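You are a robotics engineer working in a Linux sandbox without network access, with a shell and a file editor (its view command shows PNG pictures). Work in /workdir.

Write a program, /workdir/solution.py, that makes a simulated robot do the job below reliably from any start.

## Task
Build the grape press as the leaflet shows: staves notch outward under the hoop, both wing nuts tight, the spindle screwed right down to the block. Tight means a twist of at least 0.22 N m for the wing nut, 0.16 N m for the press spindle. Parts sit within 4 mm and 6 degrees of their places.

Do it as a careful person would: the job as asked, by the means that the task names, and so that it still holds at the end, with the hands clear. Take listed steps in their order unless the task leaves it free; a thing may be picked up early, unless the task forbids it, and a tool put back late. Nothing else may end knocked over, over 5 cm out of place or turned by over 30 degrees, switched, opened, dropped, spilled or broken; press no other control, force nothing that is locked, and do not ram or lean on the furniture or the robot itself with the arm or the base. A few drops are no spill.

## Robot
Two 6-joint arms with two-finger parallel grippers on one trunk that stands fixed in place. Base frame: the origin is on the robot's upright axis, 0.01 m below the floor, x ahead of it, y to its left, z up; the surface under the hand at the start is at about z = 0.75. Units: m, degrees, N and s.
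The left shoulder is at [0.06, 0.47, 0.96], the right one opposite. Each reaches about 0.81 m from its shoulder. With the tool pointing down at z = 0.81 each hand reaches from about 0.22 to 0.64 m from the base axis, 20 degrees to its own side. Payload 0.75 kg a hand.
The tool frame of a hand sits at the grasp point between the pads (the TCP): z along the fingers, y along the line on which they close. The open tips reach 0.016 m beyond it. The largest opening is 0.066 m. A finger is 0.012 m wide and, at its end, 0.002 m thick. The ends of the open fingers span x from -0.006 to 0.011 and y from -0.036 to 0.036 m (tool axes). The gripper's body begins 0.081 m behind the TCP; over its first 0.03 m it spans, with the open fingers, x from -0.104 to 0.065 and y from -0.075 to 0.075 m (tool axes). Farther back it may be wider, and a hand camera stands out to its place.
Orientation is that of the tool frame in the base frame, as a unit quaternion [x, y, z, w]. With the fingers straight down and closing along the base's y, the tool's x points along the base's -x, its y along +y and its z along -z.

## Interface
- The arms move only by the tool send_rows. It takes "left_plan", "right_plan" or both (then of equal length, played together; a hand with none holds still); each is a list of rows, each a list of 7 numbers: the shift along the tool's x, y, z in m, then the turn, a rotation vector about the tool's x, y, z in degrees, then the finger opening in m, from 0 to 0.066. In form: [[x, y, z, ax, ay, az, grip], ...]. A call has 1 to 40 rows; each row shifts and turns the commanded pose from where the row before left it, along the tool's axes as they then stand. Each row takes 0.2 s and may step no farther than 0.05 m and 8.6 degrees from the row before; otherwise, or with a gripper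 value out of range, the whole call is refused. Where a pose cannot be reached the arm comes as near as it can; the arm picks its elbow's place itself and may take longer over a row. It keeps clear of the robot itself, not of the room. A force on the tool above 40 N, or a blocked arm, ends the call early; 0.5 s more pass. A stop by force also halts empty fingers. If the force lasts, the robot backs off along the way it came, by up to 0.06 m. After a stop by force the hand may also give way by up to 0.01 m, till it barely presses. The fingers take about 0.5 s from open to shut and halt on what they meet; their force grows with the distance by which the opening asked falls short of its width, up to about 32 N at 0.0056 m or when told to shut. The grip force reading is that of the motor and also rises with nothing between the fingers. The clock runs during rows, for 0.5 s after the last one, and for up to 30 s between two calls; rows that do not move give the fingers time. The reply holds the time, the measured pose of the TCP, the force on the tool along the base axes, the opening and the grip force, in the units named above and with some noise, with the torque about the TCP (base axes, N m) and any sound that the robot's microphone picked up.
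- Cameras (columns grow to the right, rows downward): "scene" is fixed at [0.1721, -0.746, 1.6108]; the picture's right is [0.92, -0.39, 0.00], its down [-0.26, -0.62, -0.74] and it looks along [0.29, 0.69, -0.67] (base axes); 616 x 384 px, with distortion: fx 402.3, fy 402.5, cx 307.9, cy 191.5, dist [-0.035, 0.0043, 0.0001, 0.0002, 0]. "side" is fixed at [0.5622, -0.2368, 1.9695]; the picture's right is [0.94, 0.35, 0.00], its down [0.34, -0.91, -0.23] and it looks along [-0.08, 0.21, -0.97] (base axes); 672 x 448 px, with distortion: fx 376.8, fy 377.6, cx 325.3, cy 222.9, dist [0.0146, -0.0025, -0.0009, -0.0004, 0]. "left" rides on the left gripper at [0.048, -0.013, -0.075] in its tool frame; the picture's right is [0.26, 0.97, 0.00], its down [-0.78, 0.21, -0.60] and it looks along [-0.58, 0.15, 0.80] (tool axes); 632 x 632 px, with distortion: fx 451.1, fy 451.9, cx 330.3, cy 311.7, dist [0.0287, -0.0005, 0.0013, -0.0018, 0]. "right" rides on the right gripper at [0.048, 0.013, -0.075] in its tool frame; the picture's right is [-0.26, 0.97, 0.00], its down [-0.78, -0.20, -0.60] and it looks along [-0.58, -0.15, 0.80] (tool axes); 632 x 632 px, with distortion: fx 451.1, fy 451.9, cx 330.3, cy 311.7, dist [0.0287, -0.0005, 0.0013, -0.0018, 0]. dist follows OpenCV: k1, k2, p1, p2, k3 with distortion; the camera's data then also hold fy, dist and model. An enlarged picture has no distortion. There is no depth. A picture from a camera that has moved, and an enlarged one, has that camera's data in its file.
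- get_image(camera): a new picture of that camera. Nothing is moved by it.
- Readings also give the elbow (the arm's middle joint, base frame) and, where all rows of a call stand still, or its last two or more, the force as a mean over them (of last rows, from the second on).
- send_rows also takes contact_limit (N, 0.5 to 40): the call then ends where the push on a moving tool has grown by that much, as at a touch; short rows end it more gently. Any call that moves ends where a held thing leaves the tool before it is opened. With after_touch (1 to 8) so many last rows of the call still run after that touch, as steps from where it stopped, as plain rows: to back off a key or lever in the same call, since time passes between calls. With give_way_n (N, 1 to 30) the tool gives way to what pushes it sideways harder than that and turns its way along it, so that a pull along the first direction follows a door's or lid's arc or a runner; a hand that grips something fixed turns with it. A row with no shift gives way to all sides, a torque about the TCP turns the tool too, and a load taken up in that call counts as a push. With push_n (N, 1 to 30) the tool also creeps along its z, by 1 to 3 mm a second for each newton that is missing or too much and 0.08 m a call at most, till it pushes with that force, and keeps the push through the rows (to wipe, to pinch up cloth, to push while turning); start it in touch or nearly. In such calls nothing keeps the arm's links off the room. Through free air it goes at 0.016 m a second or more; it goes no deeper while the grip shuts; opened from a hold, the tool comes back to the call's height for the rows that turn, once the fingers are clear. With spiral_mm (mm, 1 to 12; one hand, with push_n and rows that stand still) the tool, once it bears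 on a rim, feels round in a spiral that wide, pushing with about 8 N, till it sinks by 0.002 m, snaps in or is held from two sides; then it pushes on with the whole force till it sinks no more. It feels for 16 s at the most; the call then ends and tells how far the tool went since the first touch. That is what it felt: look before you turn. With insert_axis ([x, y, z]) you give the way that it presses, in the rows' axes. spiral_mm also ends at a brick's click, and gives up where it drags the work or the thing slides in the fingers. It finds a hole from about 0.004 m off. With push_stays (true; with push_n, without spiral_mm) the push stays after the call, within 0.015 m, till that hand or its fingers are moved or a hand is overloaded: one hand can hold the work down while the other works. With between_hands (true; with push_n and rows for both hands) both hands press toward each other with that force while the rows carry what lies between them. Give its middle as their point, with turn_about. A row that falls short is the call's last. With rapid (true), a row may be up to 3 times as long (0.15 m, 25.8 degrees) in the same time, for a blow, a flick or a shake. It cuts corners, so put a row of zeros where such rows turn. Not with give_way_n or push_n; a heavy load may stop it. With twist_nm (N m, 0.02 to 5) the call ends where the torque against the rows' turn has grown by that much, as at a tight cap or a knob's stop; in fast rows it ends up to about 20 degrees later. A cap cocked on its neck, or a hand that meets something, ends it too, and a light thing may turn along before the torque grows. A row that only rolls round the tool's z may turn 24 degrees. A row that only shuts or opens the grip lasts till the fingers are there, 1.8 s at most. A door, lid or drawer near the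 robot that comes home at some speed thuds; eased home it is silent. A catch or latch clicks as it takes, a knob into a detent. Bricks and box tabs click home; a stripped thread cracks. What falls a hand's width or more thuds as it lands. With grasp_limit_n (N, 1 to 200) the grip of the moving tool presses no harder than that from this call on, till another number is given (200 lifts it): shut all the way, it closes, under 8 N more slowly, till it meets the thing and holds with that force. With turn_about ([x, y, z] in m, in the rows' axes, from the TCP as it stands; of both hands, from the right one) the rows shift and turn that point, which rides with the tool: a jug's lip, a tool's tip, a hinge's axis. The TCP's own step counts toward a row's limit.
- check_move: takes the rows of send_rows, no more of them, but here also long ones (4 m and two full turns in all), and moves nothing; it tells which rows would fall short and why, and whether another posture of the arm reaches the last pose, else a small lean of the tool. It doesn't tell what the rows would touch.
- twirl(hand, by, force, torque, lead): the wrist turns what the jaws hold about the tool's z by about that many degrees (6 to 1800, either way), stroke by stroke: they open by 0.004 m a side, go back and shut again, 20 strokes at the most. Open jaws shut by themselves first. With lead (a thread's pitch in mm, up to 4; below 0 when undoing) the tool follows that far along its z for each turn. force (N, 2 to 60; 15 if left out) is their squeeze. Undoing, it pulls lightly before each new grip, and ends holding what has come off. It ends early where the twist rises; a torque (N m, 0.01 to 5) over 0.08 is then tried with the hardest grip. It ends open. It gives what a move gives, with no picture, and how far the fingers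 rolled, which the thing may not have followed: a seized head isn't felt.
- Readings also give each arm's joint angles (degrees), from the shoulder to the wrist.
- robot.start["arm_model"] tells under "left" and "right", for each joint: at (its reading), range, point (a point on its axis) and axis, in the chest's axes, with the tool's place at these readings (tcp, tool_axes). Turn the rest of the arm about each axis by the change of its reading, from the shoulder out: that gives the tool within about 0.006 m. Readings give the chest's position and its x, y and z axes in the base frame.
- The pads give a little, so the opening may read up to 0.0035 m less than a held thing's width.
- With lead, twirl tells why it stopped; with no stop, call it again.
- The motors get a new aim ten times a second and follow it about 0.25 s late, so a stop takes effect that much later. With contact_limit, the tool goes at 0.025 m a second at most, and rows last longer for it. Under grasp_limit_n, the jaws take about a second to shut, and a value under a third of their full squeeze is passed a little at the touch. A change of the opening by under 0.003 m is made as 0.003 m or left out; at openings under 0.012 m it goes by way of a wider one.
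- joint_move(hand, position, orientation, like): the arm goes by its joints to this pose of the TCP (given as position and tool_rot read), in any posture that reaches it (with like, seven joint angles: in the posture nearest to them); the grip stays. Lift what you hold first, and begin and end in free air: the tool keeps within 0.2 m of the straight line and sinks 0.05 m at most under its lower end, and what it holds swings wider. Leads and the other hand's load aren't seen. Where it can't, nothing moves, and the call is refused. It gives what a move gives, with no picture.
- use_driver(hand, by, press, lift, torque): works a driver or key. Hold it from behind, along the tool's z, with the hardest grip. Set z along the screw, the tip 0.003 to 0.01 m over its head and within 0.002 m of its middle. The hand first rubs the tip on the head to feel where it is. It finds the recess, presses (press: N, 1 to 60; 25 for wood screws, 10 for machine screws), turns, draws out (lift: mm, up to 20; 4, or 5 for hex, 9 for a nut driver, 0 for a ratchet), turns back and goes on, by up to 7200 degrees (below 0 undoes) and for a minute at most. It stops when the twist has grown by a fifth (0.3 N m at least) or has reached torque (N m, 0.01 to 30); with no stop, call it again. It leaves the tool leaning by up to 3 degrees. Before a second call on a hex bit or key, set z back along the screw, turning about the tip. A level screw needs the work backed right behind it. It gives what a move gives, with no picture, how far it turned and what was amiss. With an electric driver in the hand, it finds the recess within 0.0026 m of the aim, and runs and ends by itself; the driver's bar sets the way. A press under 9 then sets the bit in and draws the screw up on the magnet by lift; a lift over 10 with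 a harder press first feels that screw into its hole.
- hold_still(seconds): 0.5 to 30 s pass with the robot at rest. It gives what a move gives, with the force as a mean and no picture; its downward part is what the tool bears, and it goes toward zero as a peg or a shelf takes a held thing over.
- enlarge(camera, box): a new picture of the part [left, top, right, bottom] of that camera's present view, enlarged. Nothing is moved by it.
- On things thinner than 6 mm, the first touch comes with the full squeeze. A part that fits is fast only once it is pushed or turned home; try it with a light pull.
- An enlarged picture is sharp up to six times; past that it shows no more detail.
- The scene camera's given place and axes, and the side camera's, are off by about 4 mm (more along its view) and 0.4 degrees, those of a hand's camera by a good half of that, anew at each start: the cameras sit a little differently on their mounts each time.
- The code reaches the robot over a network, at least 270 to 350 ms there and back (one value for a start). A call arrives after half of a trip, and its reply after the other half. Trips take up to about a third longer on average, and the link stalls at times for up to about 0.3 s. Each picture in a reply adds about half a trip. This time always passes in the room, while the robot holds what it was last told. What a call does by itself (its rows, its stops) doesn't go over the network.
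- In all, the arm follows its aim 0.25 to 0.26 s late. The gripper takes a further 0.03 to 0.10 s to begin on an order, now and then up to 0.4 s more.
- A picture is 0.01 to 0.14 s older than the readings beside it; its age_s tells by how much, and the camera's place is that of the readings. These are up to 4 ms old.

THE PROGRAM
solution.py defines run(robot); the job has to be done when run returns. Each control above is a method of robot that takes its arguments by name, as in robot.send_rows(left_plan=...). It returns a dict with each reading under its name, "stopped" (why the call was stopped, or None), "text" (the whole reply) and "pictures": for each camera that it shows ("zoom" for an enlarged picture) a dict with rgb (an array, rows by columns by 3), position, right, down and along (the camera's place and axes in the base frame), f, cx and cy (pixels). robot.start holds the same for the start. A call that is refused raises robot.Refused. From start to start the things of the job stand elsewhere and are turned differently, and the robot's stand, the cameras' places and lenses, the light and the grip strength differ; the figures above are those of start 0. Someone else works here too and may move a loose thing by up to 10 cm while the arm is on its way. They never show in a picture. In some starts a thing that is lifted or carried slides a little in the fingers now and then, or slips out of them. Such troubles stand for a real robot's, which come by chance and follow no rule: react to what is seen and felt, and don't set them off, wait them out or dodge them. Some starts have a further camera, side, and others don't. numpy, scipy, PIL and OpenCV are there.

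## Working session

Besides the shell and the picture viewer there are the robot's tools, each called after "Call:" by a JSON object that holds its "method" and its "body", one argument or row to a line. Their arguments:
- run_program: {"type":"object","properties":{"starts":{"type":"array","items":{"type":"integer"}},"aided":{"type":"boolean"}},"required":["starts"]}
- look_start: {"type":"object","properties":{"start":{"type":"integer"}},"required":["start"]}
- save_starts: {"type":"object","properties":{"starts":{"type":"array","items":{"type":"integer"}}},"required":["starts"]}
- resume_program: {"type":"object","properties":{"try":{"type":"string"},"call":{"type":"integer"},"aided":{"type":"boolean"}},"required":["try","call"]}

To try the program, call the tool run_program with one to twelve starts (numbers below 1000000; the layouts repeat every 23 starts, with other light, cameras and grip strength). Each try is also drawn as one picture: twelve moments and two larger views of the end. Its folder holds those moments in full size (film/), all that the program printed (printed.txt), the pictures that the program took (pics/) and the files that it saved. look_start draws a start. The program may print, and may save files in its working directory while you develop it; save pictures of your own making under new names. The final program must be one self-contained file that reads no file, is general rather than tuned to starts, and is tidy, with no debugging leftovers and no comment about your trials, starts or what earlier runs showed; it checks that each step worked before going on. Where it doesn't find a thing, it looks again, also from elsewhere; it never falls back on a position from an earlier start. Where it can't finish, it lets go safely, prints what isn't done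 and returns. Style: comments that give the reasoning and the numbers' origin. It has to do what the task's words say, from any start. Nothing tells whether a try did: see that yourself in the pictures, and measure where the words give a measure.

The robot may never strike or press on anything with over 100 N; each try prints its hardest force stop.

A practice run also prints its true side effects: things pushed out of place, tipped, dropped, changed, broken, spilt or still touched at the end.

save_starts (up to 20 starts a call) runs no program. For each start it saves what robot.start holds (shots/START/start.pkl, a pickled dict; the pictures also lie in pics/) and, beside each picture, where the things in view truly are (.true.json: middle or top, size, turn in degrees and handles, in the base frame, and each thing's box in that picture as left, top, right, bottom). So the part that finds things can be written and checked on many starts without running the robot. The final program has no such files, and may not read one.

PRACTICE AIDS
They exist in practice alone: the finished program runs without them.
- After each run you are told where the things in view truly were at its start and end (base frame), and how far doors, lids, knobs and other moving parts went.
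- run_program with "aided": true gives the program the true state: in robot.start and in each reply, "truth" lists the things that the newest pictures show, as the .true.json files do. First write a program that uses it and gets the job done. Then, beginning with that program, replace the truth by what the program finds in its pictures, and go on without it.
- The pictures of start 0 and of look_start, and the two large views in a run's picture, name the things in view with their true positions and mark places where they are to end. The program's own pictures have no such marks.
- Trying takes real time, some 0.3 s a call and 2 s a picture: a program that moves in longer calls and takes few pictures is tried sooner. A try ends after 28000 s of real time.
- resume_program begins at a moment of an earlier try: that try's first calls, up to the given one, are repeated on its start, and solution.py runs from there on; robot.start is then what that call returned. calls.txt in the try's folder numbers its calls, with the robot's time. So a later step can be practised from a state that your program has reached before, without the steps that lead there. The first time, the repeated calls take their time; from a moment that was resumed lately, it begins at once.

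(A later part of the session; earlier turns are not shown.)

```bash
cd /workdir; cat dev/x1.py; cat dev/build.py; cat dev/b.sh
```

```text
QUIET|={'vanished','likeliest','recognise','find_leaflet','<genexpr>','<listcomp>','calibrate','find_base'}
def tr(name,p):
    c=[t for t in STATE['truth'] if t['name']==name]
    if c:
        t=min(c,key=lambda t:norm(np.array(t['centre'])*1000-p));return t['centre'],t['yaw'],t['tilt'],t['foot_top_z']
    return ''
def wrapm(cls,name,before=None,after=None):
    f=getattr(cls,name)
    def g(s,*a,**k):
        n=STATE['n']
        if before: before(s,*a,**k)
        r=f(s,*a,**k)
        if after: after(r,STATE['n']-n,s,*a,**k)
        return r
    setattr(cls,name,g)
def rel(job,pose):
    p=inv(job.scene.base.pose)@pose;return np.r_[place_of(p),lean(p),heading(p[:3,0])]
wrapm(Arm,'settle',after=lambda r,n,s,tool,point=TIP,*a,**k:say('   settle',round(r,1),n,-s.error(tool,point),'q',s.joints))
wrapm(Arm,'grip',after=lambda r,n,s,o,**k:say('   grip',round(o,1),'gap',round(s.gap,1)))
wrapm(Handler,'lower',after=lambda r,n,s,arm,pose,b:say('   lower',untwist(inv(pose)@arm.tool@arm.in_hand)))
_misfit=misfit
def misfit(*a):
    r=_misfit(*a);sys._getframe(1).f_code.co_name!='sits' and say('   misfit',r);return r
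wrapm(Handler,'take',before=lambda s,th,c:say('TAKE',th.kind.name,c.arm.name,c.width,'swivel',round(heading((c.start@inv(th.pose))[:3,0])),apply(c.grasp,TIP),'tilt',round(180-float(lean(th.pose@c.grasp))),'cost',round(c.cost,1),'final',c.final,'at',rel(s,th.pose),tr(th.kind.name,th.middle)))
wrapm(Handler,'put',before=lambda s,arm,seat,d:say('PUT',arm.held.kind.name,rel(s,seat),'gap',round(arm.gap,1)),after=lambda r,n,s,*a:say('put',r,n))
wrapm(Handler,'leave',before=lambda s,arm:STATE.update(th=arm.held),after=lambda r,n,s,*a,**k:say('LEFT',rel(s,STATE['th'].pose)))
wrapm(Handler,'inspect',after=lambda r,n,s,arm,th,near:say('inspected',th.kind.name,rel(s,th.pose)))
wrapm(Scene,'way_in',after=lambda r,n,s,arm:len(r) and say('SLIDE',len(r),arm.burden(arm.joints,arm.held.kind.kg),arm.burden(r[-1],arm.held.kind.kg)))
def _stock(r,n,s,lost=None,*a,**k):
    say('STOCK',n,f'cpu {time.process_time():.0f}')
    for t in s.scene.things[1:] if not lost else s.scene.things[-1:]: say('  FOUND' if lost else '     ',t.kind.name,rel(s,t.pose),tr(t.kind.name,t.middle) if lost else '')
def _far(s,fallen=False):
    if fallen and HASTY: raise Trouble('dev: not found nearby')
wrapm(Lookout,'take_stock',before=_far,after=_stock)
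wrapm(Lookout,'find_again',before=lambda s,lost,seats:(say('LOST',lost.kind.name,rel(s,lost.pose),[l.split()[-1] for l in traceback.format_exc().split('\n') if ', in ' in l and ', in g' not in l][1:]),print('lost',lost.kind.name,STATE['n'])),after=_stock)
wrapm(Turner,'check_thread',after=lambda r,n,s,arm,th:say('  thread',rel(s,th.pose),'lag',round(r)))
wrapm(Turner,'swing',after=lambda r,n,s,arm,th,angle,**k:say('  swing',arm.name,angle,*[a for a in k if k[a]],r,'gap',round(arm.gap,1),'tq',arm.torque))
wrapm(Turner,'best_stroke',after=lambda r,n,*a:say('  stroke',r[0].name,np.array(r[1]),r[2]))
wrapm(Turner,'start_nut',after=lambda r,n,*a:say('START NUT',r,n))
import fcntl,ctypes,resource
_search=Lookout.search
def search(s,*a):
    with open(f'/tmp/lock{os.getpid()%2}','w') as f:
        fcntl.flock(f,fcntl.LOCK_EX);r=_search(s,*a)
        for v in a[0]: v.edges,v.maps,v.telling=None,{},v.free
        ctypes.CDLL('libc.so.6').malloc_trim(0);say('searched',r,'MB',resource.getrusage(0).ru_maxrss//1024);return r
Lookout.search=search
wrapm(Handler,'put_aside',before=lambda s,a:say('ASIDE',a.held.kind.name))
_install=Builder.install
def install(s,kind,goals,*a,**k):
    if kind is not STAVE and any(t.kind is kind and t.seat is not None and norm(place_of(t.seat)-place_of(goals[0]))<20 for t in s.scene.things): return
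    r=_install(s,kind,goals,*a,**k);save(s,kind.name)
    if STOP==kind.name: raise Trouble('dev stop')
    return r
Builder.install=install
_look=Builder.look_around
def look_around(s):
    if RESUME: restore(s,f'/workdir/runs/{RESUME}.pkl');STATE['n']+=1
    else: _look(s);save(s,'found')
Builder.look_around=look_around
_run=run
@guarded
def run(robot):
    global RESUME
    if robot.start['clock']>1:
        import glob
        for f in sorted(glob.glob('/workdir/runs/*/ck_*.pkl')):
            c=os.path.dirname(f)+'/calls.txt'
            if os.path.exists(c) and f"\n{f.split('_')[-1][:-4]} {robot.start['clock']:.1f} s" in open(c).read(): RESUME=f[14:-4]
        print('resume',RESUME,robot.start['clock']);assert RESUME
        robot.start=dict(robot.start,pictures=pickle.load(open(f'/workdir/runs/{RESUME.split("/")[0]}/first.pkl','rb')),**{k:v for k,v in robot.hold_still(seconds=.5).items() if k!='pictures'})
    pickle.dump(dict(robot.start['pictures']),open('first.pkl','wb'))
    _run(robot)
RESUME=STOP=None;HASTY=True
_likeliest=likeliest
def likeliest(v,kind,*a,**k):
    r=_likeliest(v,kind,*a,**k);say('likeliest',kind.name,len(v),place_of(r[0]),round(r[1].support,2));return r
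wrapm(Lookout,'calibrate',after=lambda r,n,s,arm:say('CALIB',arm.name,len(arm.sightings),arm.calibrate(),arm.faults))

# practice drops: the fingers open for a moment at a random row of a carry
DROP={};SKIP=False;RNG=np.random.default_rng(os.getpid())
def _plan_drop(s,th,c):
    k=th.kind.name.split()[-1];STATE['drop']=None
    if RNG.random()<DROP.get(k,0) and STATE.get('dropped',0)<(1 if th.kind is STAVE else DROPS): STATE['drop']=4 if RNG.random()<DROP.get('low',.3) else int(RNG.integers(8,DROP.get('rows',60)));STATE['arm']=c.arm
wrapm(Handler,'take',before=_plan_drop)
wrapm(Handler,'lower',before=lambda *a:STATE.update(drop=None))
def _send_rows(s,**k):
    f=Rec.__getattr__(s,'send_rows');a=STATE.get('arm');key=a and a.name+'_plan'
    if STATE.get('drop') is not None and a.held and key in k:
        n=STATE['drop'];STATE['drop']-=len(k[key])
        if STATE['drop']<=0:
            STATE.update(drop=None,dropped=STATE['dropped']+1);say('DROP');rows=[list(r) for r in k[key][:min(n+2,35)]]+[[0]*7 for _ in range(5)]
            for r in rows[max(n-1,0):-3]: r[6]=min(a.gap/1000+.008,.066)
            r=f(**{key:rows});r['stopped']='dev drop';return r
    return f(**k)
Rec.send_rows=_send_rows
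_install2=Builder.install
def install2(s,kind,goals,*a):
    STATE['dropped']=0
    try: _install2(s,kind,goals,*a)
    except Trouble as e:
        if not SKIP or kind is BEAM or 'dev stop' in str(e): raise
        say('GAVE UP',e);print('gave up',STATE['n'],e);save(s,'gave up');s.clear_hands()
        if not s.scene.missing(kind): s.scene.unseated(kind)[-1].seat=goals[np.argmin(a[1])] if kind is STAVE else np.eye(4)
        elif kind is STAVE: s.scene.things.append(Thing(STAVE,shift([0,0,0]),goals[np.argmin(a[1])]))
        for k in STOCK: STOCK[k]-=s.scene.missing(k)
Builder.install=install2
def pack(v): return dict(call=v.call,pose=v.pose.copy(),free=cv2.imencode('.png',v.free)[1])
wrapm(View,'__init__',after=lambda r,n,s,p:setattr(s,'call',STATE['n']))
def _dump(s,views,points):
    if len(s.scene.things)>2: pickle.dump(dict(views=[pack(v) for v in views],points=points,things=[(t.kind.name,t.pose,t.seat) for t in s.scene.things]),open(f"sv_{STATE['n']}.pkl",'wb'))
wrapm(Lookout,'search',before=lambda s,v,c,f:_dump(s,v,c))
wrapm(Lookout,'find_askew',before=lambda s,k,p,v:_dump(s,v,[place_of(p[-1])]))
wrapm(Scene,'plan_shove',after=lambda r,n,s,th:say('SHOVE',th.kind.name,r[0].name,r[1],apply(inv(s.base.pose)@r[2][[0,-1]],TIP).round().tolist()))
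NOSCREW=False;DROPS=1
_screw=Turner.screw_down
Turner.screw_down=lambda s,th:None if NOSCREW else _screw(s,th)
_survey=Lookout.survey
def survey(s,points,aside,cameras):
    if aside==-160 and any(t.seat is not None for t in s.scene.things) and SKIP: raise Trouble('dev: not found on the table')
    return _survey(s,points,aside,cameras)
Lookout.survey=survey
import sys,glob
src=''.join(open(f).read() for f in sorted(glob.glob('/workdir/src/p*.py')))
open('/workdir/dev/core.py','w').write(src)
for f in sys.argv[1:]: src+='\n\n'+open('/workdir/dev/'+f+'.py').read()
open('/workdir/solution.py','w').write(src)
compile(src,'solution.py','exec')
#!/bin/bash
# dev build; args are python lines appended
cd /workdir; python3 dev/build.py tools x1 && for l in "$@"; do echo "$l" >> solution.py; done
```

```bash
cd /workdir; awk 'NR>930' runs/045_start99/trace.txt | grep -E "  thread|swing|!" | sed -e 's/  */ /g' | paste - - | cut -c1-170 | sed -n '20,60p;110,120p'
```

```text
[1219 2752s] thread [ -0.3 0.9 153.2 0. 60. ] lag 0	[1221 2762s] swing right 75 False gap 49.8 tq [0.2 0.1 0.3]
[1224 2770s] thread [ -0.8 1.6 153.2 0. -13.6] lag 1	[1226 2781s] swing right 75 False gap 51.2 tq [ 0.2 -0.3 0.4]
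[1229 2789s] thread [ -0.2 1.1 152.5 0. -91.5] lag -3	[1231 2800s] swing right 75 False gap 49.8 tq [0.1 0.1 0.3]
[1234 2808s] thread [ -0.2 1. 152.1 0. -164.5] lag 2	[1236 2818s] swing right 75 False gap 51.2 tq [ 0.1 -0.2 0.2]
[1239 2827s] thread [ -0.4 1.1 152. 0. 120.5] lag 0	[1241 2837s] swing right 75 False gap 49.8 tq [0.2 0. 0.3]
[1244 2846s] thread [ -0.3 1. 151.2 0. 44.5] lag -1	[1246 2857s] swing right 75 False gap 51.2 tq [0.1 0.1 0.3]
[1249 2865s] thread [ -0.3 1. 151. 0. -28.1] lag 2	[1251 2876s] swing right 75 False gap 49.8 tq [0.1 0. 0.4]
[1254 2884s] thread [ -0.4 1. 150.6 0. -103.2] lag 0	[1256 2890s] swing right 30 False gap 51.2 tq [0. 0.3 0.2]
[1259 2896s] thread [ -0.5 1.2 150.5 0. -132.2] lag 1	[1261 2902s] swing right 30 False gap 51.2 tq [0.1 0.3 0.2]
[1264 2906s] thread [ -0.3 1. 150.5 0. -162.7] lag -1	[1266 2912s] swing right 30 False gap 51.2 tq [-0.3 0.5 0.2]
[1269 2916s] thread [ -0.2 1. 150. 0. 169.3] lag 1	[1271 2922s] swing right 30 False gap 51.2 tq [-0. 0.3 0.2]
[1274 2927s] thread [ -0.2 1.2 150.1 0. 138.6] lag -1	[1276 2932s] swing right 30 False gap 51.2 tq [-0.1 0.5 0.3]
[1279 2937s] thread [ -0.6 1.1 149.8 0. 110.3] lag 1	[1281 2942s] swing right 30 False gap 51.2 tq [-0.2 0.5 0.3]
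[1284 2947s] thread [ -0.3 1.1 149.8 0. 79.2] lag -1	[1286 2952s] swing right 30 False gap 51.2 tq [0. 0.5 0.4]
[1289 2957s] thread [ -0.4 1.1 149.3 0. 49.5] lag 0	[1291 2963s] swing right 30 False gap 50.5 tq [-0. 0.4 1.2]
[1294 2968s] thread [ -0.4 1. 149.6 0. 39.7] lag 19	[1296 2974s] swing right 30 False gap 50.5 tq [0. 0.4 1.2]
[1299 2979s] thread [ -0.5 0.9 149.5 0. 5.7] lag -5	[1301 2985s] swing right 30 False gap 50.5 tq [-0.1 0.4 1.1]
[1304 2990s] thread [ -0.5 1. 149.7 0. -20.7] lag 3	[1306 2996s] swing right 30 False gap 50.5 tq [0. 0.4 1.2]
[1309 3000s] thread [ -0.6 0.9 149.4 0. -52.9] lag -3	[1311 3006s] swing right 30 False gap 50.5 tq [-0.1 0.4 1.2]
[1314 3011s] thread [ -0.3 1.2 149.5 0. -80.4] lag 1	[1316 3017s] swing right 30 False gap 50.5 tq [0. 0.3 1.1]
[1319 3022s] thread [ -0.3 0.9 149.3 0. -115. ] lag -6	[1321 3028s] swing right 30 False gap 50.5 tq [-0.5 0. 0.2]
[1324 3033s] thread [ -0.3 1. 149.4 0. -140.6] lag 3	[1326 3039s] swing right 30 False gap 50.5 tq [-0.1 0.4 1.2]
[1329 3044s] thread [ -0.5 0.9 149.4 0. -173.4] lag -4	[1331 3050s] swing right 30 False gap 50.5 tq [0. 0.4 1.1]
[1334 3055s] thread [ -0.4 1. 149.4 0. 159.4] lag 2	[1336 3060s] swing right 30 False gap 50.8 tq [0. 0.5 1.2]
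[1339 3066s] thread [ -0.4 0.8 149.2 0. 126.1] lag -4	[1341 3072s] swing right 30 False gap 50.5 tq [0. 0.5 1.2]
[1344 3076s] thread [ -0.3 1. 149.6 0. 99.8] lag 3	[1346 3082s] swing right 30 False gap 50.5 tq [0.1 0. 1. ]
[1349 3088s] thread [ -0.4 0.8 149.4 0. 66.2] lag -5	[1351 3093s] swing right 30 False gap 50.5 tq [ 0.2 -0.1 0.9]
[1354 3098s] thread [ -0.3 1.1 149.4 0. 39.4] lag 2	[1356 3104s] swing right 30 False gap 50.5 tq [0.1 0.4 1.2]
[1359 3110s] thread [ -0.4 1.1 149.3 0. 5.7] lag -5	[1361 3116s] swing right 30 False gap 50.5 tq [0. 0.2 1.1]
[1364 3121s] thread [ -0.4 1. 149.5 0. -20.7] lag 3	[1366 3127s] swing right 30 False gap 50.8 tq [-0. 0.4 1.2]
[1369 3132s] thread [ -0.5 0.9 149.4 0. -54.3] lag -5	[1371 3138s] swing right 30 False gap 50.5 tq [0. 0.5 1.2]
[1374 3143s] thread [ -0.4 1. 149.6 0. -80.3] lag 3	[1376 3149s] swing right 30 False gap 50.5 tq [0.1 0.4 1.2]
[1379 3154s] thread [ -0.4 0.8 149.3 0. -112.8] lag -4	[1381 3160s] swing right 30 False gap 50.5 tq [0. 0.4 1.2]
[1384 3165s] thread [ -0.4 1.1 149.5 0. -140.7] lag 1	[1386 3171s] swing right 30 False gap 50.8 tq [0. 0.4 1.2]
[1389 3176s] thread [ -0.5 0.7 149.5 0. -173.6] lag -4	[1391 3181s] swing right 30 False gap 50.5 tq [-0. 0.4 1.2]
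[1394 3186s] thread [ -0.5 1.3 149.7 0. 159.4] lag 2	[1396 3192s] swing right 30 False gap 50.8 tq [-0. 0.3 1.1]
[1399 3197s] thread [ -0.3 0.9 149.5 0. 124.7] lag -6	[1401 3203s] swing right 30 False gap 50.5 tq [-0. 0.4 1.2]
[1404 3208s] thread [ -0.2 0.9 149.8 0. 99.5] lag 4	[1406 3213s] swing right 30 False gap 50.5 tq [0. 0.4 1.2]
[1409 3219s] thread [ -0.5 0.9 149.4 0. 65.6] lag -5	[1411 3224s] swing right 30 False gap 50.5 tq [0. 0.5 1.2]
[1414 3229s] thread [ -0.3 1.2 149.5 0. 39.5] lag 3	[1416 3235s] swing right 30 False gap 50.5 tq [0. 0.5 1.2]
[1419 3240s] thread [ -0.4 1.1 149.3 0. 7. ] lag -3	[1421 3246s] swing right 30 False gap 50.5 tq [0.1 0.5 1.2]
[1669 3784s] thread [ -0.4 0.7 149.4 0. -53.8] lag -4	[1671 3790s] swing right 30 False gap 50.5 tq [0. 0.5 1.2]
[1674 3795s] thread [ -0.5 1. 149.5 0. -80.7] lag 2	[1676 3801s] swing right 30 False gap 50.5 tq [-0. 0.4 1.2]
[1679 3806s] thread [ -0.4 1.1 149.6 0. -80.4] lag 29	[1681 3812s] swing right 30 False gap 50.5 tq [0.1 0.4 1.2]
[1684 3816s] thread [ -0.4 1. 149.4 0. -114.4] lag -5	[1686 3823s] swing right 30 False gap 50.5 tq [-0. 0.5 1.1]
[1689 3828s] thread [ -0.3 1.1 149.3 0. -140.5] lag 3	[1691 3833s] swing right 30 False gap 50.8 tq [0. 0.4 1.2]
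[1694 3838s] thread [ -0.4 0.8 149.1 0. -173. ] lag -4	[1696 3844s] swing right 30 False gap 50.5 tq [0. 0.5 1.2]
[1699 3849s] thread [ -0.4 1. 149.7 0. 159.3] lag 1	[1701 3855s] swing right 30 False gap 50.5 tq [0. 0.4 1.2]
[1704 3861s] thread [ -0.5 0.9 149.2 0. 124.9] lag -5	[1706 3867s] swing right 30 False gap 50.5 tq [0. 0.4 1.1]
[1709 3872s] thread [ -0.5 1.1 149.3 0. 99.3] lag 3	[1711 3878s] swing right 30 False gap 50.5 tq [0. 0.4 1.1]
[1714 3883s] thread [ -0.6 1. 149.5 0. 65.7] lag -5	[1716 3890s] swing right 30 False gap 50.5 tq [0.1 0. 1. ]
[1719 3895s] thread [ -0.5 1. 149.4 0. 39.6] lag 3	[1721 3901s] swing right 30 False gap 50.5 tq [0.1 0.4 1.2]
```

```bash
cd /workdir; grep -E "check_thread" runs/045_start99/trace.txt | awk -F'[[ ]' '$2>1270' | head -24 | cut -c1-170; cat src/p2_vision.py
```

```text
[1274 2927s]     check_thread sup 0.76 n 519 [ 0.1 -0.1  0.3 -0.2 -0.  -0.7] sd [0.1 0.1 0.  0.1 0.1 0.4]
[1279 2937s]     check_thread sup 0.74 n 522 [ 0.   0.4 -0.1 -0.1 -0.1  0.6] sd [0.1 0.1 0.  0.1 0.1 0.3]
[1284 2947s]     check_thread sup 0.78 n 490 [ 0.  -0.3  0.1 -0.  -0.1 -1.1] sd [0.1 0.1 0.  0.1 0.1 0.4]
[1289 2957s]     check_thread sup 0.74 n 514 [-0.1  0.1 -0.3  0.1 -0.1  0.3] sd [0.1 0.1 0.  0.1 0.1 0.3]
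[1294 2968s]     check_thread sup 0.73 n 574 [-0.  -0.1  0.4  0.  -0.1 19.2] sd [0.1 0.1 0.  0.1 0.1 0.5]
[1299 2979s]     check_thread sup 0.64 n 491 [-0.2 -0.   0.1 -0.2  0.1 -5. ] sd [0.1 0.1 0.  0.1 0.1 0.7]
[1304 2990s]     check_thread sup 0.73 n 544 [0.1 0.1 0.3 0.2 0.  2.6] sd [0.1 0.1 0.  0.1 0.1 0.5]
[1309 3000s]     check_thread sup 0.65 n 494 [-0.1 -0.1 -0.1 -0.3 -0.1 -3.2] sd [0.1 0.1 0.  0.1 0.1 0.7]
[1314 3011s]     check_thread sup 0.73 n 514 [-0.2  0.4  0.3  0.1  0.1  1.5] sd [0.1 0.1 0.  0.1 0.1 0.6]
[1319 3022s]     check_thread sup 0.65 n 492 [ 0.2  0.  -0.1 -0.  -0.3 -5.6] sd [0.1 0.1 0.  0.1 0.1 0.7]
[1324 3033s]     check_thread sup 0.74 n 509 [-0.1 -0.1  0.3 -0.   0.1  3.5] sd [0.1 0.1 0.  0.1 0.1 0.5]
[1329 3044s]     check_thread sup 0.66 n 501 [ 0.2  0.1  0.1  0.3 -0.1 -3.9] sd [0.1 0.1 0.  0.1 0.1 0.7]
[1334 3055s]     check_thread sup 0.76 n 537 [-0.  -0.1  0.1 -0.1  0.   1.8] sd [0.1 0.1 0.  0.1 0.1 0.6]
[1339 3066s]     check_thread sup 0.67 n 489 [-0.1  0.1 -0.   0.2  0.1 -4.3] sd [0.1 0.1 0.  0.1 0.1 0.7]
[1344 3076s]     check_thread sup 0.73 n 530 [ 0.2 -0.1  0.6 -0.1 -0.1  2.7] sd [0.1 0.1 0.  0.1 0.1 0.6]
[1349 3088s]     check_thread sup 0.66 n 495 [-0.2  0.  -0.1 -0.   0.3 -4.6] sd [0.1 0.1 0.  0.1 0.1 0.7]
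[1354 3098s]     check_thread sup 0.74 n 564 [ 0.2  0.1  0.2  0.  -0.1  2.1] sd [0.1 0.1 0.  0.1 0.1 0.5]
[1359 3110s]     check_thread sup 0.64 n 494 [-0.1  0.  -0.  -0.3  0.1 -4.7] sd [0.1 0.1 0.  0.1 0.1 0.7]
[1364 3121s]     check_thread sup 0.73 n 533 [ 0.1 -0.1  0.3  0.2 -0.1  2.6] sd [0.1 0.1 0.  0.1 0.1 0.5]
[1369 3132s]     check_thread sup 0.65 n 495 [-0.  -0.1  0.1 -0.2 -0.1 -4.6] sd [0.1 0.1 0.  0.1 0.1 0.7]
[1374 3143s]     check_thread sup 0.73 n 548 [-0.1  0.1  0.3  0.1  0.1  3. ] sd [0.1 0.1 0.  0.1 0.1 0.6]
[1379 3154s]     check_thread sup 0.64 n 498 [ 0.2  0.1 -0.   0.  -0.3 -3.5] sd [0.1 0.1 0.  0.1 0.1 0.7]
[1384 3165s]     check_thread sup 0.73 n 539 [-0.2 -0.2  0.3  0.   0.2  1.1] sd [0.1 0.1 0.  0.1 0.1 0.5]
[1389 3176s]     check_thread sup 0.66 n 500 [ 0.2  0.3  0.2  0.3 -0.1 -4. ] sd [0.1 0.1 0.  0.1 0.1 0.7]


# ---------------------------------------------------------------------------------------------
# Seeing. A "body" is a pair (mesh, pose).
# ---------------------------------------------------------------------------------------------

SQUARE = 130  # over a square of table this wide, a thing shows much the same outline
SLACKS = (2, 3, 4, 6, 9, 14, 20)  # pixels by which an outline may miss an edge in a coarse search


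def hidden(points, bodies):
    """Which points lie behind a body; both are given in the camera's frame."""
    out = np.zeros(len(points), bool)
    rays = points / norm(points, axis=1, keepdims=True)
    for mesh, pose in bodies:
        middle = apply(pose, mesh.middle)
        near = np.flatnonzero(~out & (middle @ middle - (rays @ middle) ** 2 < mesh.radius ** 2))
        if len(near):
            quads, normals = mesh.quads @ pose[:3, :3].T + place_of(pose), mesh.normals @ pose[:3, :3].T
            plane = (normals * quads[:, 0]).sum(1)
            quads, normals, plane = (np.float32(a[plane < 0]) for a in (quads, normals, plane))
            some = np.float32(points[near])
            behind = some @ normals.T < plane - 0.2
            for side in np.cross(quads, np.roll(quads, -1, 1)).transpose(1, 2, 0):
                behind &= some @ side <= 0
            out[near] = behind.any(1)
    return out


class View:
    """A picture without distortion, and the pose of its camera."""

    def __init__(self, picture):
        self.rgb, self.f = np.ascontiguousarray(picture['rgb'], np.uint8), picture['f']
        self.centre = np.array([picture['cx'], picture['cy']])
        self.size = np.array(self.rgb.shape[1::-1])
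        self.free = np.full(self.rgb.shape[:2], 255, np.uint8)  # 0 where the robot is in the way
        if picture.get('dist') is not None:
            lens, ideal = (np.array([[self.f, 0, self.centre[0]], [0, fy, self.centre[1]], [0, 0, 1]])
                           for fy in (picture.get('fy', self.f), self.f))
            self.rgb, self.free = (cv2.undistort(image, lens, np.array(picture['dist'], float), None, ideal)
                                   for image in (self.rgb, self.free))
        self.free = cv2.erode(self.free // 255, np.ones((11, 11)), borderValue=0)
        self.pose = shift(1000 * np.array(picture['position']))
        axes = np.c_[picture['right'], picture['down'], picture['along']]
        self.pose[:3, :3] = Rotation.from_matrix(axes).as_matrix()
        # The logarithm makes edges independent of the light; the 60 keeps dark grain out.
        self.image = np.log(cv2.GaussianBlur(np.float32(self.rgb), (0, 0), 0.8) + 60)
        self.blockers = [(STAND.mesh, np.eye(4))]  # bodies of the robot
        self.open = self.telling = self.free  # where a search heeds the tint, and where the edges
        self.tint, self.edges, self.maps = None, None, {}

    def pixels(self, seen):
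        """Pixels of points in the camera's frame."""
        return seen[..., :2] / np.maximum(seen[..., 2:], 1) * self.f + self.centre

    def project(self, points):
        return self.pixels(apply(inv(self.pose), points))

    def shows(self, pixels):
        column, row = np.clip(pixels, 0, self.size - 1).astype(int).T
        return self.free[row, column] > 0

    def blot(self, points, margin):
        """Ignore the part of the picture that some points span."""
        hull = cv2.convexHull(np.int32(np.clip(self.project(points), -20000, 20000)))
        cv2.fillConvexPoly(self.free, hull, 0)
        cv2.polylines(self.free, [hull], True, 0, 2 * margin)

    def outline(self, bodies, others=(), spacing=6, whole=False):
        """Points on the bodies' visible edges, so many pixels apart, and the edges' normals in the picture.

        whole: also those behind the robot or beyond the picture's border.
        """
        to_camera = inv(self.pose)
        seen = [(mesh, to_camera @ pose) for mesh, pose in [*bodies, *others, *([] if whole else self.blockers)]]
        ends = []
        for mesh, pose in seen[:len(bodies)]:
            eye = place_of(inv(pose)) - mesh.edges[:, :1]
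            first, second = ((eye * mesh.edges[:, 2:]).sum(2) > 0).T
            ends.append(mesh.edges[(first != second) | (mesh.sharp & first), :2] @ pose[:3, :3].T + place_of(pose))
        ends = np.concatenate(ends)
        ends = ends[ends[..., 2].max(1) > 25]
        for near, far in (ends[:, 0], ends[:, 1]), (ends[:, 1], ends[:, 0]):  # cut 20 mm before the lens
            cut = near[:, 2] < 20
            near[cut] += (far - near)[cut] * (20 - near[cut, 2:]) / (far - near)[cut, 2:]
        along = self.pixels(ends[:, 1]) - self.pixels(ends[:, 0])
        length = norm(along, axis=1) + 1e-9
        marks = np.arange(spacing / 2, length.sum() - 1e-6, spacing)
        edge = np.searchsorted(np.cumsum(length), marks)
        back = (np.cumsum(length)[edge] - marks) / length[edge]
        share = np.c_[back, 1 - back] / ends[edge, :, 2]  # even steps in the picture, not in space
        points = (ends[edge] * share[..., None]).sum(1) / share.sum(1, keepdims=True)
        normals = (along / length[:, None])[edge, ::-1] * [1, -1]
        keep = np.flatnonzero(self.shows(self.pixels(points)) | whole)
        keep = keep[~hidden(points[keep], seen)]
        return apply(self.pose, points[keep]), normals[keep]

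    def slopes(self, points, normals, frame):
        """Pixels that outline points go along their normals for each mm or degree of a twist in a frame."""
        seen = apply(inv(self.pose), points)
        slope = np.c_[normals, -(normals * seen[:, :2]).sum(1) / seen[:, 2]] * self.f / seen[:, 2:]
        slope = slope @ self.pose[:3, :3].T @ frame[:3, :3]
        return np.c_[slope, np.radians(np.cross(apply(inv(frame), points), slope))]

    def match(self, points, normals, reach):
        """How far along its normal each outline point has an edge, and how clear that is (0 to 1)."""
        steps = np.arange(-reach - 2, reach + 3)
        line = self.project(points)[:, None] + normals[:, None] * steps[:, None]
        beside = normals[:, None, ::-1] * [2, -2]
        profile = sum(cv2.remap(self.image, np.float32(line + k * beside), None, cv2.INTER_LINEAR,
                                borderMode=cv2.BORDER_REPLICATE) for k in (-1, 0, 1)) / 3
        change = norm(profile[:, 2:] - profile[:, :-2], axis=2)
        before, here, after, steps = change[:, :-2], change[:, 1:-1], change[:, 2:], steps[2:-2]
        peak = (here > before) & (here >= after) & self.shows(line[:, 2:-2]).T
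        best = (peak * here / (here + 0.08) * np.exp(-0.5 * (steps / (0.6 * reach)) ** 2)).argmax(1)
        before, here, after, peak = (a[np.arange(len(best)), best] for a in (before, here, after, peak))
        between = np.clip(0.5 * (before - after) / np.minimum(before - 2 * here + after, -1e-9), -0.5, 0.5)
        return steps[best] + between, peak * here ** 2 / (here ** 2 + 0.06 ** 2)

    def rule_out_edges(self, bodies):
        """For a search by edges alone: leave out those of these bodies, in the three nearest directions."""
        points, normals = self.outline(bodies, (), 3)
        rest = np.ones((8, *self.free.shape), np.uint8)
        rest.put(self.spots(points, np.eye(4)[None]) + self.layers(normals, np.c_[-1:2]), 0)
        self.open, self.tint, self.maps = self.free, 100 * self.free, {}
        self.telling = self.free * [cv2.erode(layer, np.ones((7, 7))) for layer in rest]

    def rule_out_faces(self, bodies, tint, table):
        """For a search: leave out what these bodies and the robot cover, and map a tint against some table points."""
        self.open, self.maps = self.free.copy(), {}
        for mesh, pose in [*bodies, *self.blockers]:
            for quad in apply(inv(self.pose) @ pose, mesh.quads):
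                if quad[:, 2].min() > 20:
                    cv2.fillConvexPoly(self.open, np.int32(self.pixels(quad)), 0)
        self.open = self.telling = cv2.erode(self.open, np.ones((9, 9)))
        colours = np.log(cv2.GaussianBlur(np.float32(self.rgb), (0, 0), 1.5) + 10).reshape(-1, 3)
        bare = self.spots(table, np.eye(4)[None])[0]
        bare = bare[self.open.take(bare) > 0]
        colours -= np.median(colours[bare] if len(bare) else colours, 0)
        self.tint = np.uint8(100 * np.clip(2 * colours @ np.float32(tint) - 0.5, 0, 1)) * self.open.ravel()

    def tinted(self, points, moves):
        """For each move of some points, the share that is in the open, and the share that has the tint."""
        spots = self.spots(points, moves)
        return self.open.take(spots).mean(1), self.tint.take(spots).mean(1) / 100

    def edge_maps(self, slack):
        """For eight directions: how clear an edge lies within so many pixels (0 to 100; 25 if unseen)."""
        if self.edges is None:
            dx, dy = (cv2.Sobel(self.image, cv2.CV_32F, *order, scale=0.25) for order in ((1, 0), (0, 1)))
            xx, xy, yy = (cv2.GaussianBlur(a @ np.ones(3, np.float32), (0, 0), 1)
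                          for a in (dx * dx, dx * dy, dy * dy))
            even, odd = np.array([xx - yy, 2 * xy]) / (xx + yy + 0.05 ** 2)
            self.edges = [np.uint8(100 * np.maximum(even * np.cos(a) + odd * np.sin(a), 0) ** 2)
                          for a in np.arange(8, dtype=np.float32) * np.pi / 4]
        if slack not in self.maps:
            disc = cv2.getStructuringElement(cv2.MORPH_ELLIPSE, (2 * slack + 1,) * 2)
            self.maps[slack] = np.where(self.telling, [cv2.dilate(m, disc) for m in self.edges * self.telling], 25)
        return self.maps[slack]

    def spots(self, points, moves):
        """For each move (row) and point (column), the number of its pixel."""
        seen = np.float32((inv(self.pose) @ moves)[:, :3]).transpose(1, 0, 2) @ np.float32(
            np.c_[points, np.ones(len(points))].T)
        scale = np.float32(self.f) / np.maximum(seen[2], 1)
        column, row = (np.int32(np.clip(seen[k] * scale + np.float32(self.centre[k] + 0.5), 0, int(self.size[k]) - 1))
                       for k in (0, 1))
        return row * int(self.size[0]) + column

    def layers(self, normals, turned=0):
        """Where in the edge maps the layer for each normal begins."""
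        return np.int32((np.round(heading(normals) / 22.5) + turned) % 8 * self.size.prod())

    def score(self, points, normals, moves, slack):
        """For each move of an outline (row), the edge maps under its points."""
        return self.edge_maps(slack).take(self.spots(points, moves) + self.layers(normals))


# move: takes the bodies to where they are seen. sureness: the inverse covariance of that move,
# as a twist in the frame. support: the share of the outline on edges. weakest: that share for the
# direction in which it is least. count: the outline's points in view.
Fit = namedtuple('Fit', 'move sureness support weakest count', defaults=(np.zeros((6, 6)), 0, 0, 0))


def merit(fit):
    """Chance alone gives a support of about 0.15."""
    return (fit.support - 0.15) * np.sqrt(fit.count)


def refine(views, bodies, frame, doubt, others=(), move=np.eye(4), reaches=(6, 4, 3, 2, 2)):
    """Lay the bodies' outline on the nearest edges. doubt: how far they may be off, as a twist in the frame."""
    prior = np.diag(1 / np.square(doubt, dtype=float))
    for reach in reaches:
        found = []
        for view in views:
            points, normals = view.outline([(mesh, move @ pose) for mesh, pose in bodies], others, 5)
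            if len(points):
                found.append((view.slopes(points, normals, frame), *view.match(points, normals, reach)))
        if not found:
            return Fit(move)
        slopes, offsets, clear = map(np.concatenate, zip(*found))
        so_far, step = untwist(inv(frame) @ move @ frame), np.zeros(6)
        for _ in range(6):
            miss = offsets - slopes @ step
            weighted = slopes.T * clear / (1 + (4 * miss / reach) ** 2)
            step = np.linalg.solve(weighted @ slopes + prior, weighted @ offsets - prior @ so_far)
        move = frame @ twist(step) @ inv(frame) @ move
    borne, shifts = clear * (abs(miss) < 1), slopes[:, :3]
    by_direction = np.linalg.eigvals(np.linalg.pinv(shifts.T @ shifts) @ (shifts.T * borne) @ shifts).real
    return Fit(move, weighted @ slopes, borne.mean(), by_direction.min(), len(miss))


def locate(views, bodies, frame, span, doubt, others=(), tries=3):
    """Search a grid of twists, span to either side, for the bodies, and refine the best few."""
    sparse = [view.outline(bodies, others, 5) for view in views]
    every = sum(len(points) for points, _ in sparse) // 200 + 1
    sparse = [(view, points[::every], normals[::every])
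              for view, (points, normals) in zip(views, sparse) if len(points)]
    if not sparse:
        return Fit(np.eye(4))
    pace = np.sqrt(np.mean(np.concatenate([view.slopes(*outline, frame) for view, *outline in sparse]) ** 2, 0))
    for slack in SLACKS:
        halves = np.int32(np.multiply(span, pace) / (1.5 * slack) + 0.5)
        if np.prod(2 * halves + 1.0) < 20000:
            break
    cells = np.indices(2 * halves + 1).reshape(6, -1).T - halves
    moves = frame @ twist(cells / (halves + 0.5) * span) @ inv(frame)
    score = sum(view.score(*outline, moves, slack).sum(1) for view, *outline in sparse)
    fits = []
    while len(fits) < tries and (score.any() or not fits):
        best = score.argmax()
        score[abs(cells - cells[best]).max(1) <= 1] = 0
        fits.append(refine(views, bodies, frame, doubt, others, moves[best], (2 * slack + 2, slack + 3, 4, 3)))
    best = max(fits, key=merit)
    return refine(views, bodies, frame, doubt, others, best.move, (3, 2, 2))


def likeliest(views, kind, guesses, span, doubt, others=(), tries=3):
    """Locate a thing round each of some poses. Gives the pose and the fit of the best."""
    fits = [locate(views, [(kind.mesh, guess)], guess, span, doubt, others, tries) for guess in guesses]
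    best = np.argmax([merit(fit) for fit in fits])
    return fits[best].move @ guesses[best], fits[best]


class Relief:
    """The heights of the table and of the bodies on it, on a grid of 4 mm."""

    def __init__(self, table, bodies):
        self.tops = np.full((300, 400), table, np.float32)
        for mesh, pose in bodies:
            dots = apply(pose, mesh.dots(3))
            np.maximum.at(self.tops.ravel(), self.cells(dots) % self.tops.size, dots[:, 2])
        self.near = cv2.dilate(self.tops, np.ones((5, 5)))

    @staticmethod
    def cells(points):
        return np.int32(points[..., 0] / 4) * 400 + np.int32(points[..., 1] / 4 + 200)

    def drop(self, kind, pose, moves):
        """Raise level moves of a thing till it lies on top. Also tells where it is then borne on all sides."""
        # Its core, a cell within its faces, gets into every nook that the thing itself does.
        dots = np.float32(apply(pose, kind.dots - 4 * (kind.dots - kind.mesh.middle) / kind.mesh.half))
        cells = self.cells(dots + np.float32(place_of(moves))[:, None])
        rises = (self.tops.take(cells, mode='wrap') - dots[:, 2]).max(1)
        touching = self.near.take(cells, mode='wrap') - dots[:, 2] > rises[:, None] - 7
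        sides = (dots - dots.mean(0)) @ apply(yaw(np.arange(0, 360, 30)), X).T > -2
        return shift(np.outer(rises + 4, Z)) @ moves, (np.float32(touching) @ sides).all(1)


def hunches(views, kind, rests, centres, relief):
    """Poses in which a thing may lie on the squares of table round some centres, the likeliest first.

    relief: what it may lie on; None for the bare table.
    """
    found = []
    for centre, rest in itertools.product(centres, rests):
        size = norm(apply(rest, kind.mesh.corners)[:, :2], axis=1).max()
        n = int(SQUARE / (3.5 + size / 25))
        steps = shift(np.c_[(np.indices((n, n)).reshape(2, -1).T + 0.5 - n / 2) * SQUARE / n, np.zeros(n * n)])
        probes = centre + place_of(steps[::7]) + apply(rest, kind.mesh.middle)
        scales = {view: view.f / norm(centre - place_of(view.pose)) for view in views}  # pixels to the mm
        seeing = [view for view in views if scales[view] > 0.5 and view.shows(view.project(probes)).any()]
        period = kind.period if lean(rest) < 1 else 360
        for angle in np.linspace(0, period, int(np.radians(period) * size * n / SQUARE / 1.6) + 1, endpoint=False):
            pose = shift(centre) @ yaw(angle) @ rest
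            moves, borne = relief.drop(kind, pose, steps) if relief else (steps, np.ones(n * n, bool))
            if not borne.any():
                continue
            sights, tinted = shares = np.zeros((2, n * n))
            for view in seeing:
                shares[:, borne] += view.tinted(apply(pose, kind.few_dots), moves[borne])
            likeness = tinted / (sights + 0.5)
            likely = np.flatnonzero(likeness > 0.25)
            if len(likely):
                score = np.zeros(n * n)
                for view in seeing:
                    points, normals = view.outline([(kind.mesh, pose)], (), scales[view] * kind.mesh.radius / 8, whole=True)
                    slack = min(SLACKS, key=lambda slack: abs(slack - 0.7 * scales[view] * SQUARE / n))
                    # Wood grain can pass for a thing's sides or for its ends; for both, it gives up to about 25.
                    parts = (normals @ np.linalg.eigh(normals.T @ normals)[1]) ** 2
                    sides, ends = (view.score(points, normals, moves[likely], slack) @ (parts / parts.sum(0))).T
                    score[likely] += np.maximum(np.sqrt(sides * ends) - 25, 0)
                score *= likeness ** 2 / np.sqrt(sights + 1)
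                peaks = (score == cv2.dilate(score.reshape(n, n), np.ones((7, 7))).ravel()) & (score > 0.5)
                found += [(score[k], moves[k] @ pose) for k in np.flatnonzero(peaks)]
    taken = np.zeros((0, 4))
    for _, pose in sorted(found, key=lambda pair: -pair[0]):
        new = np.r_[apply(pose, kind.mesh.middle), heading(pose[:3, 0] + pose[:3, 2])]
        if not ((norm((taken - new)[:, :3], axis=1) < 15) & (abs(wrap(taken[:, 3] - new[3], 180)) < 35)).any():
            taken = np.vstack([taken, new])
            yield pose


def clearest(views, kind, pose, others):
    """The few views that show most of a thing."""
    worth = {}
    for view in views:
        to_camera = inv(view.pose)
        dots = apply(to_camera @ pose, kind.few_dots)
        shown = dots[view.shows(view.pixels(dots))]
        clear = ~hidden(shown, [(mesh, to_camera @ place) for mesh, place in [*others, *view.blockers]])
        worth[view] = (clear.sum() / len(dots)) ** 2 * view.f / norm(dots[0])
    return [view for view in sorted(views, key=worth.get)[-6:] if worth[view] > 0.2]


def recognise(views, kind, pose, span, others, loose=1):
    """Fit a thing that rests near a pose, trying each way round that looks alike. Gives its pose and the fit.

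    loose: how much less sure than on the bare table its height and lean are.
    """
    frame = shift(apply(pose, kind.mesh.middle))
    doubt = [span / 2, span / 2, 0.7 * loose, 0.3 * loose, 0.3 * loose, span]
    spin = min(np.degrees(span / kind.mesh.radius) + 4, 25)
    # The way it is thought to lie has a small start. It stands on its head only where something props it.
    odds = np.where(lean(pose @ kind.twins) < 135, 1, 0.85 * (loose > 1))
    odds[0] = 1.05
    fits = [(odd, twin, locate(views, [(kind.mesh, twin)], frame, [span, span, *[0.3 * (loose - 1)] * 3, spin], doubt, others))
            for odd, twin in zip(odds, pose @ kind.twins) if odd]
    _, twin, fit = max(fits, key=lambda found: found[0] * merit(found[2]))
    return fit.move @ twin, fit
```

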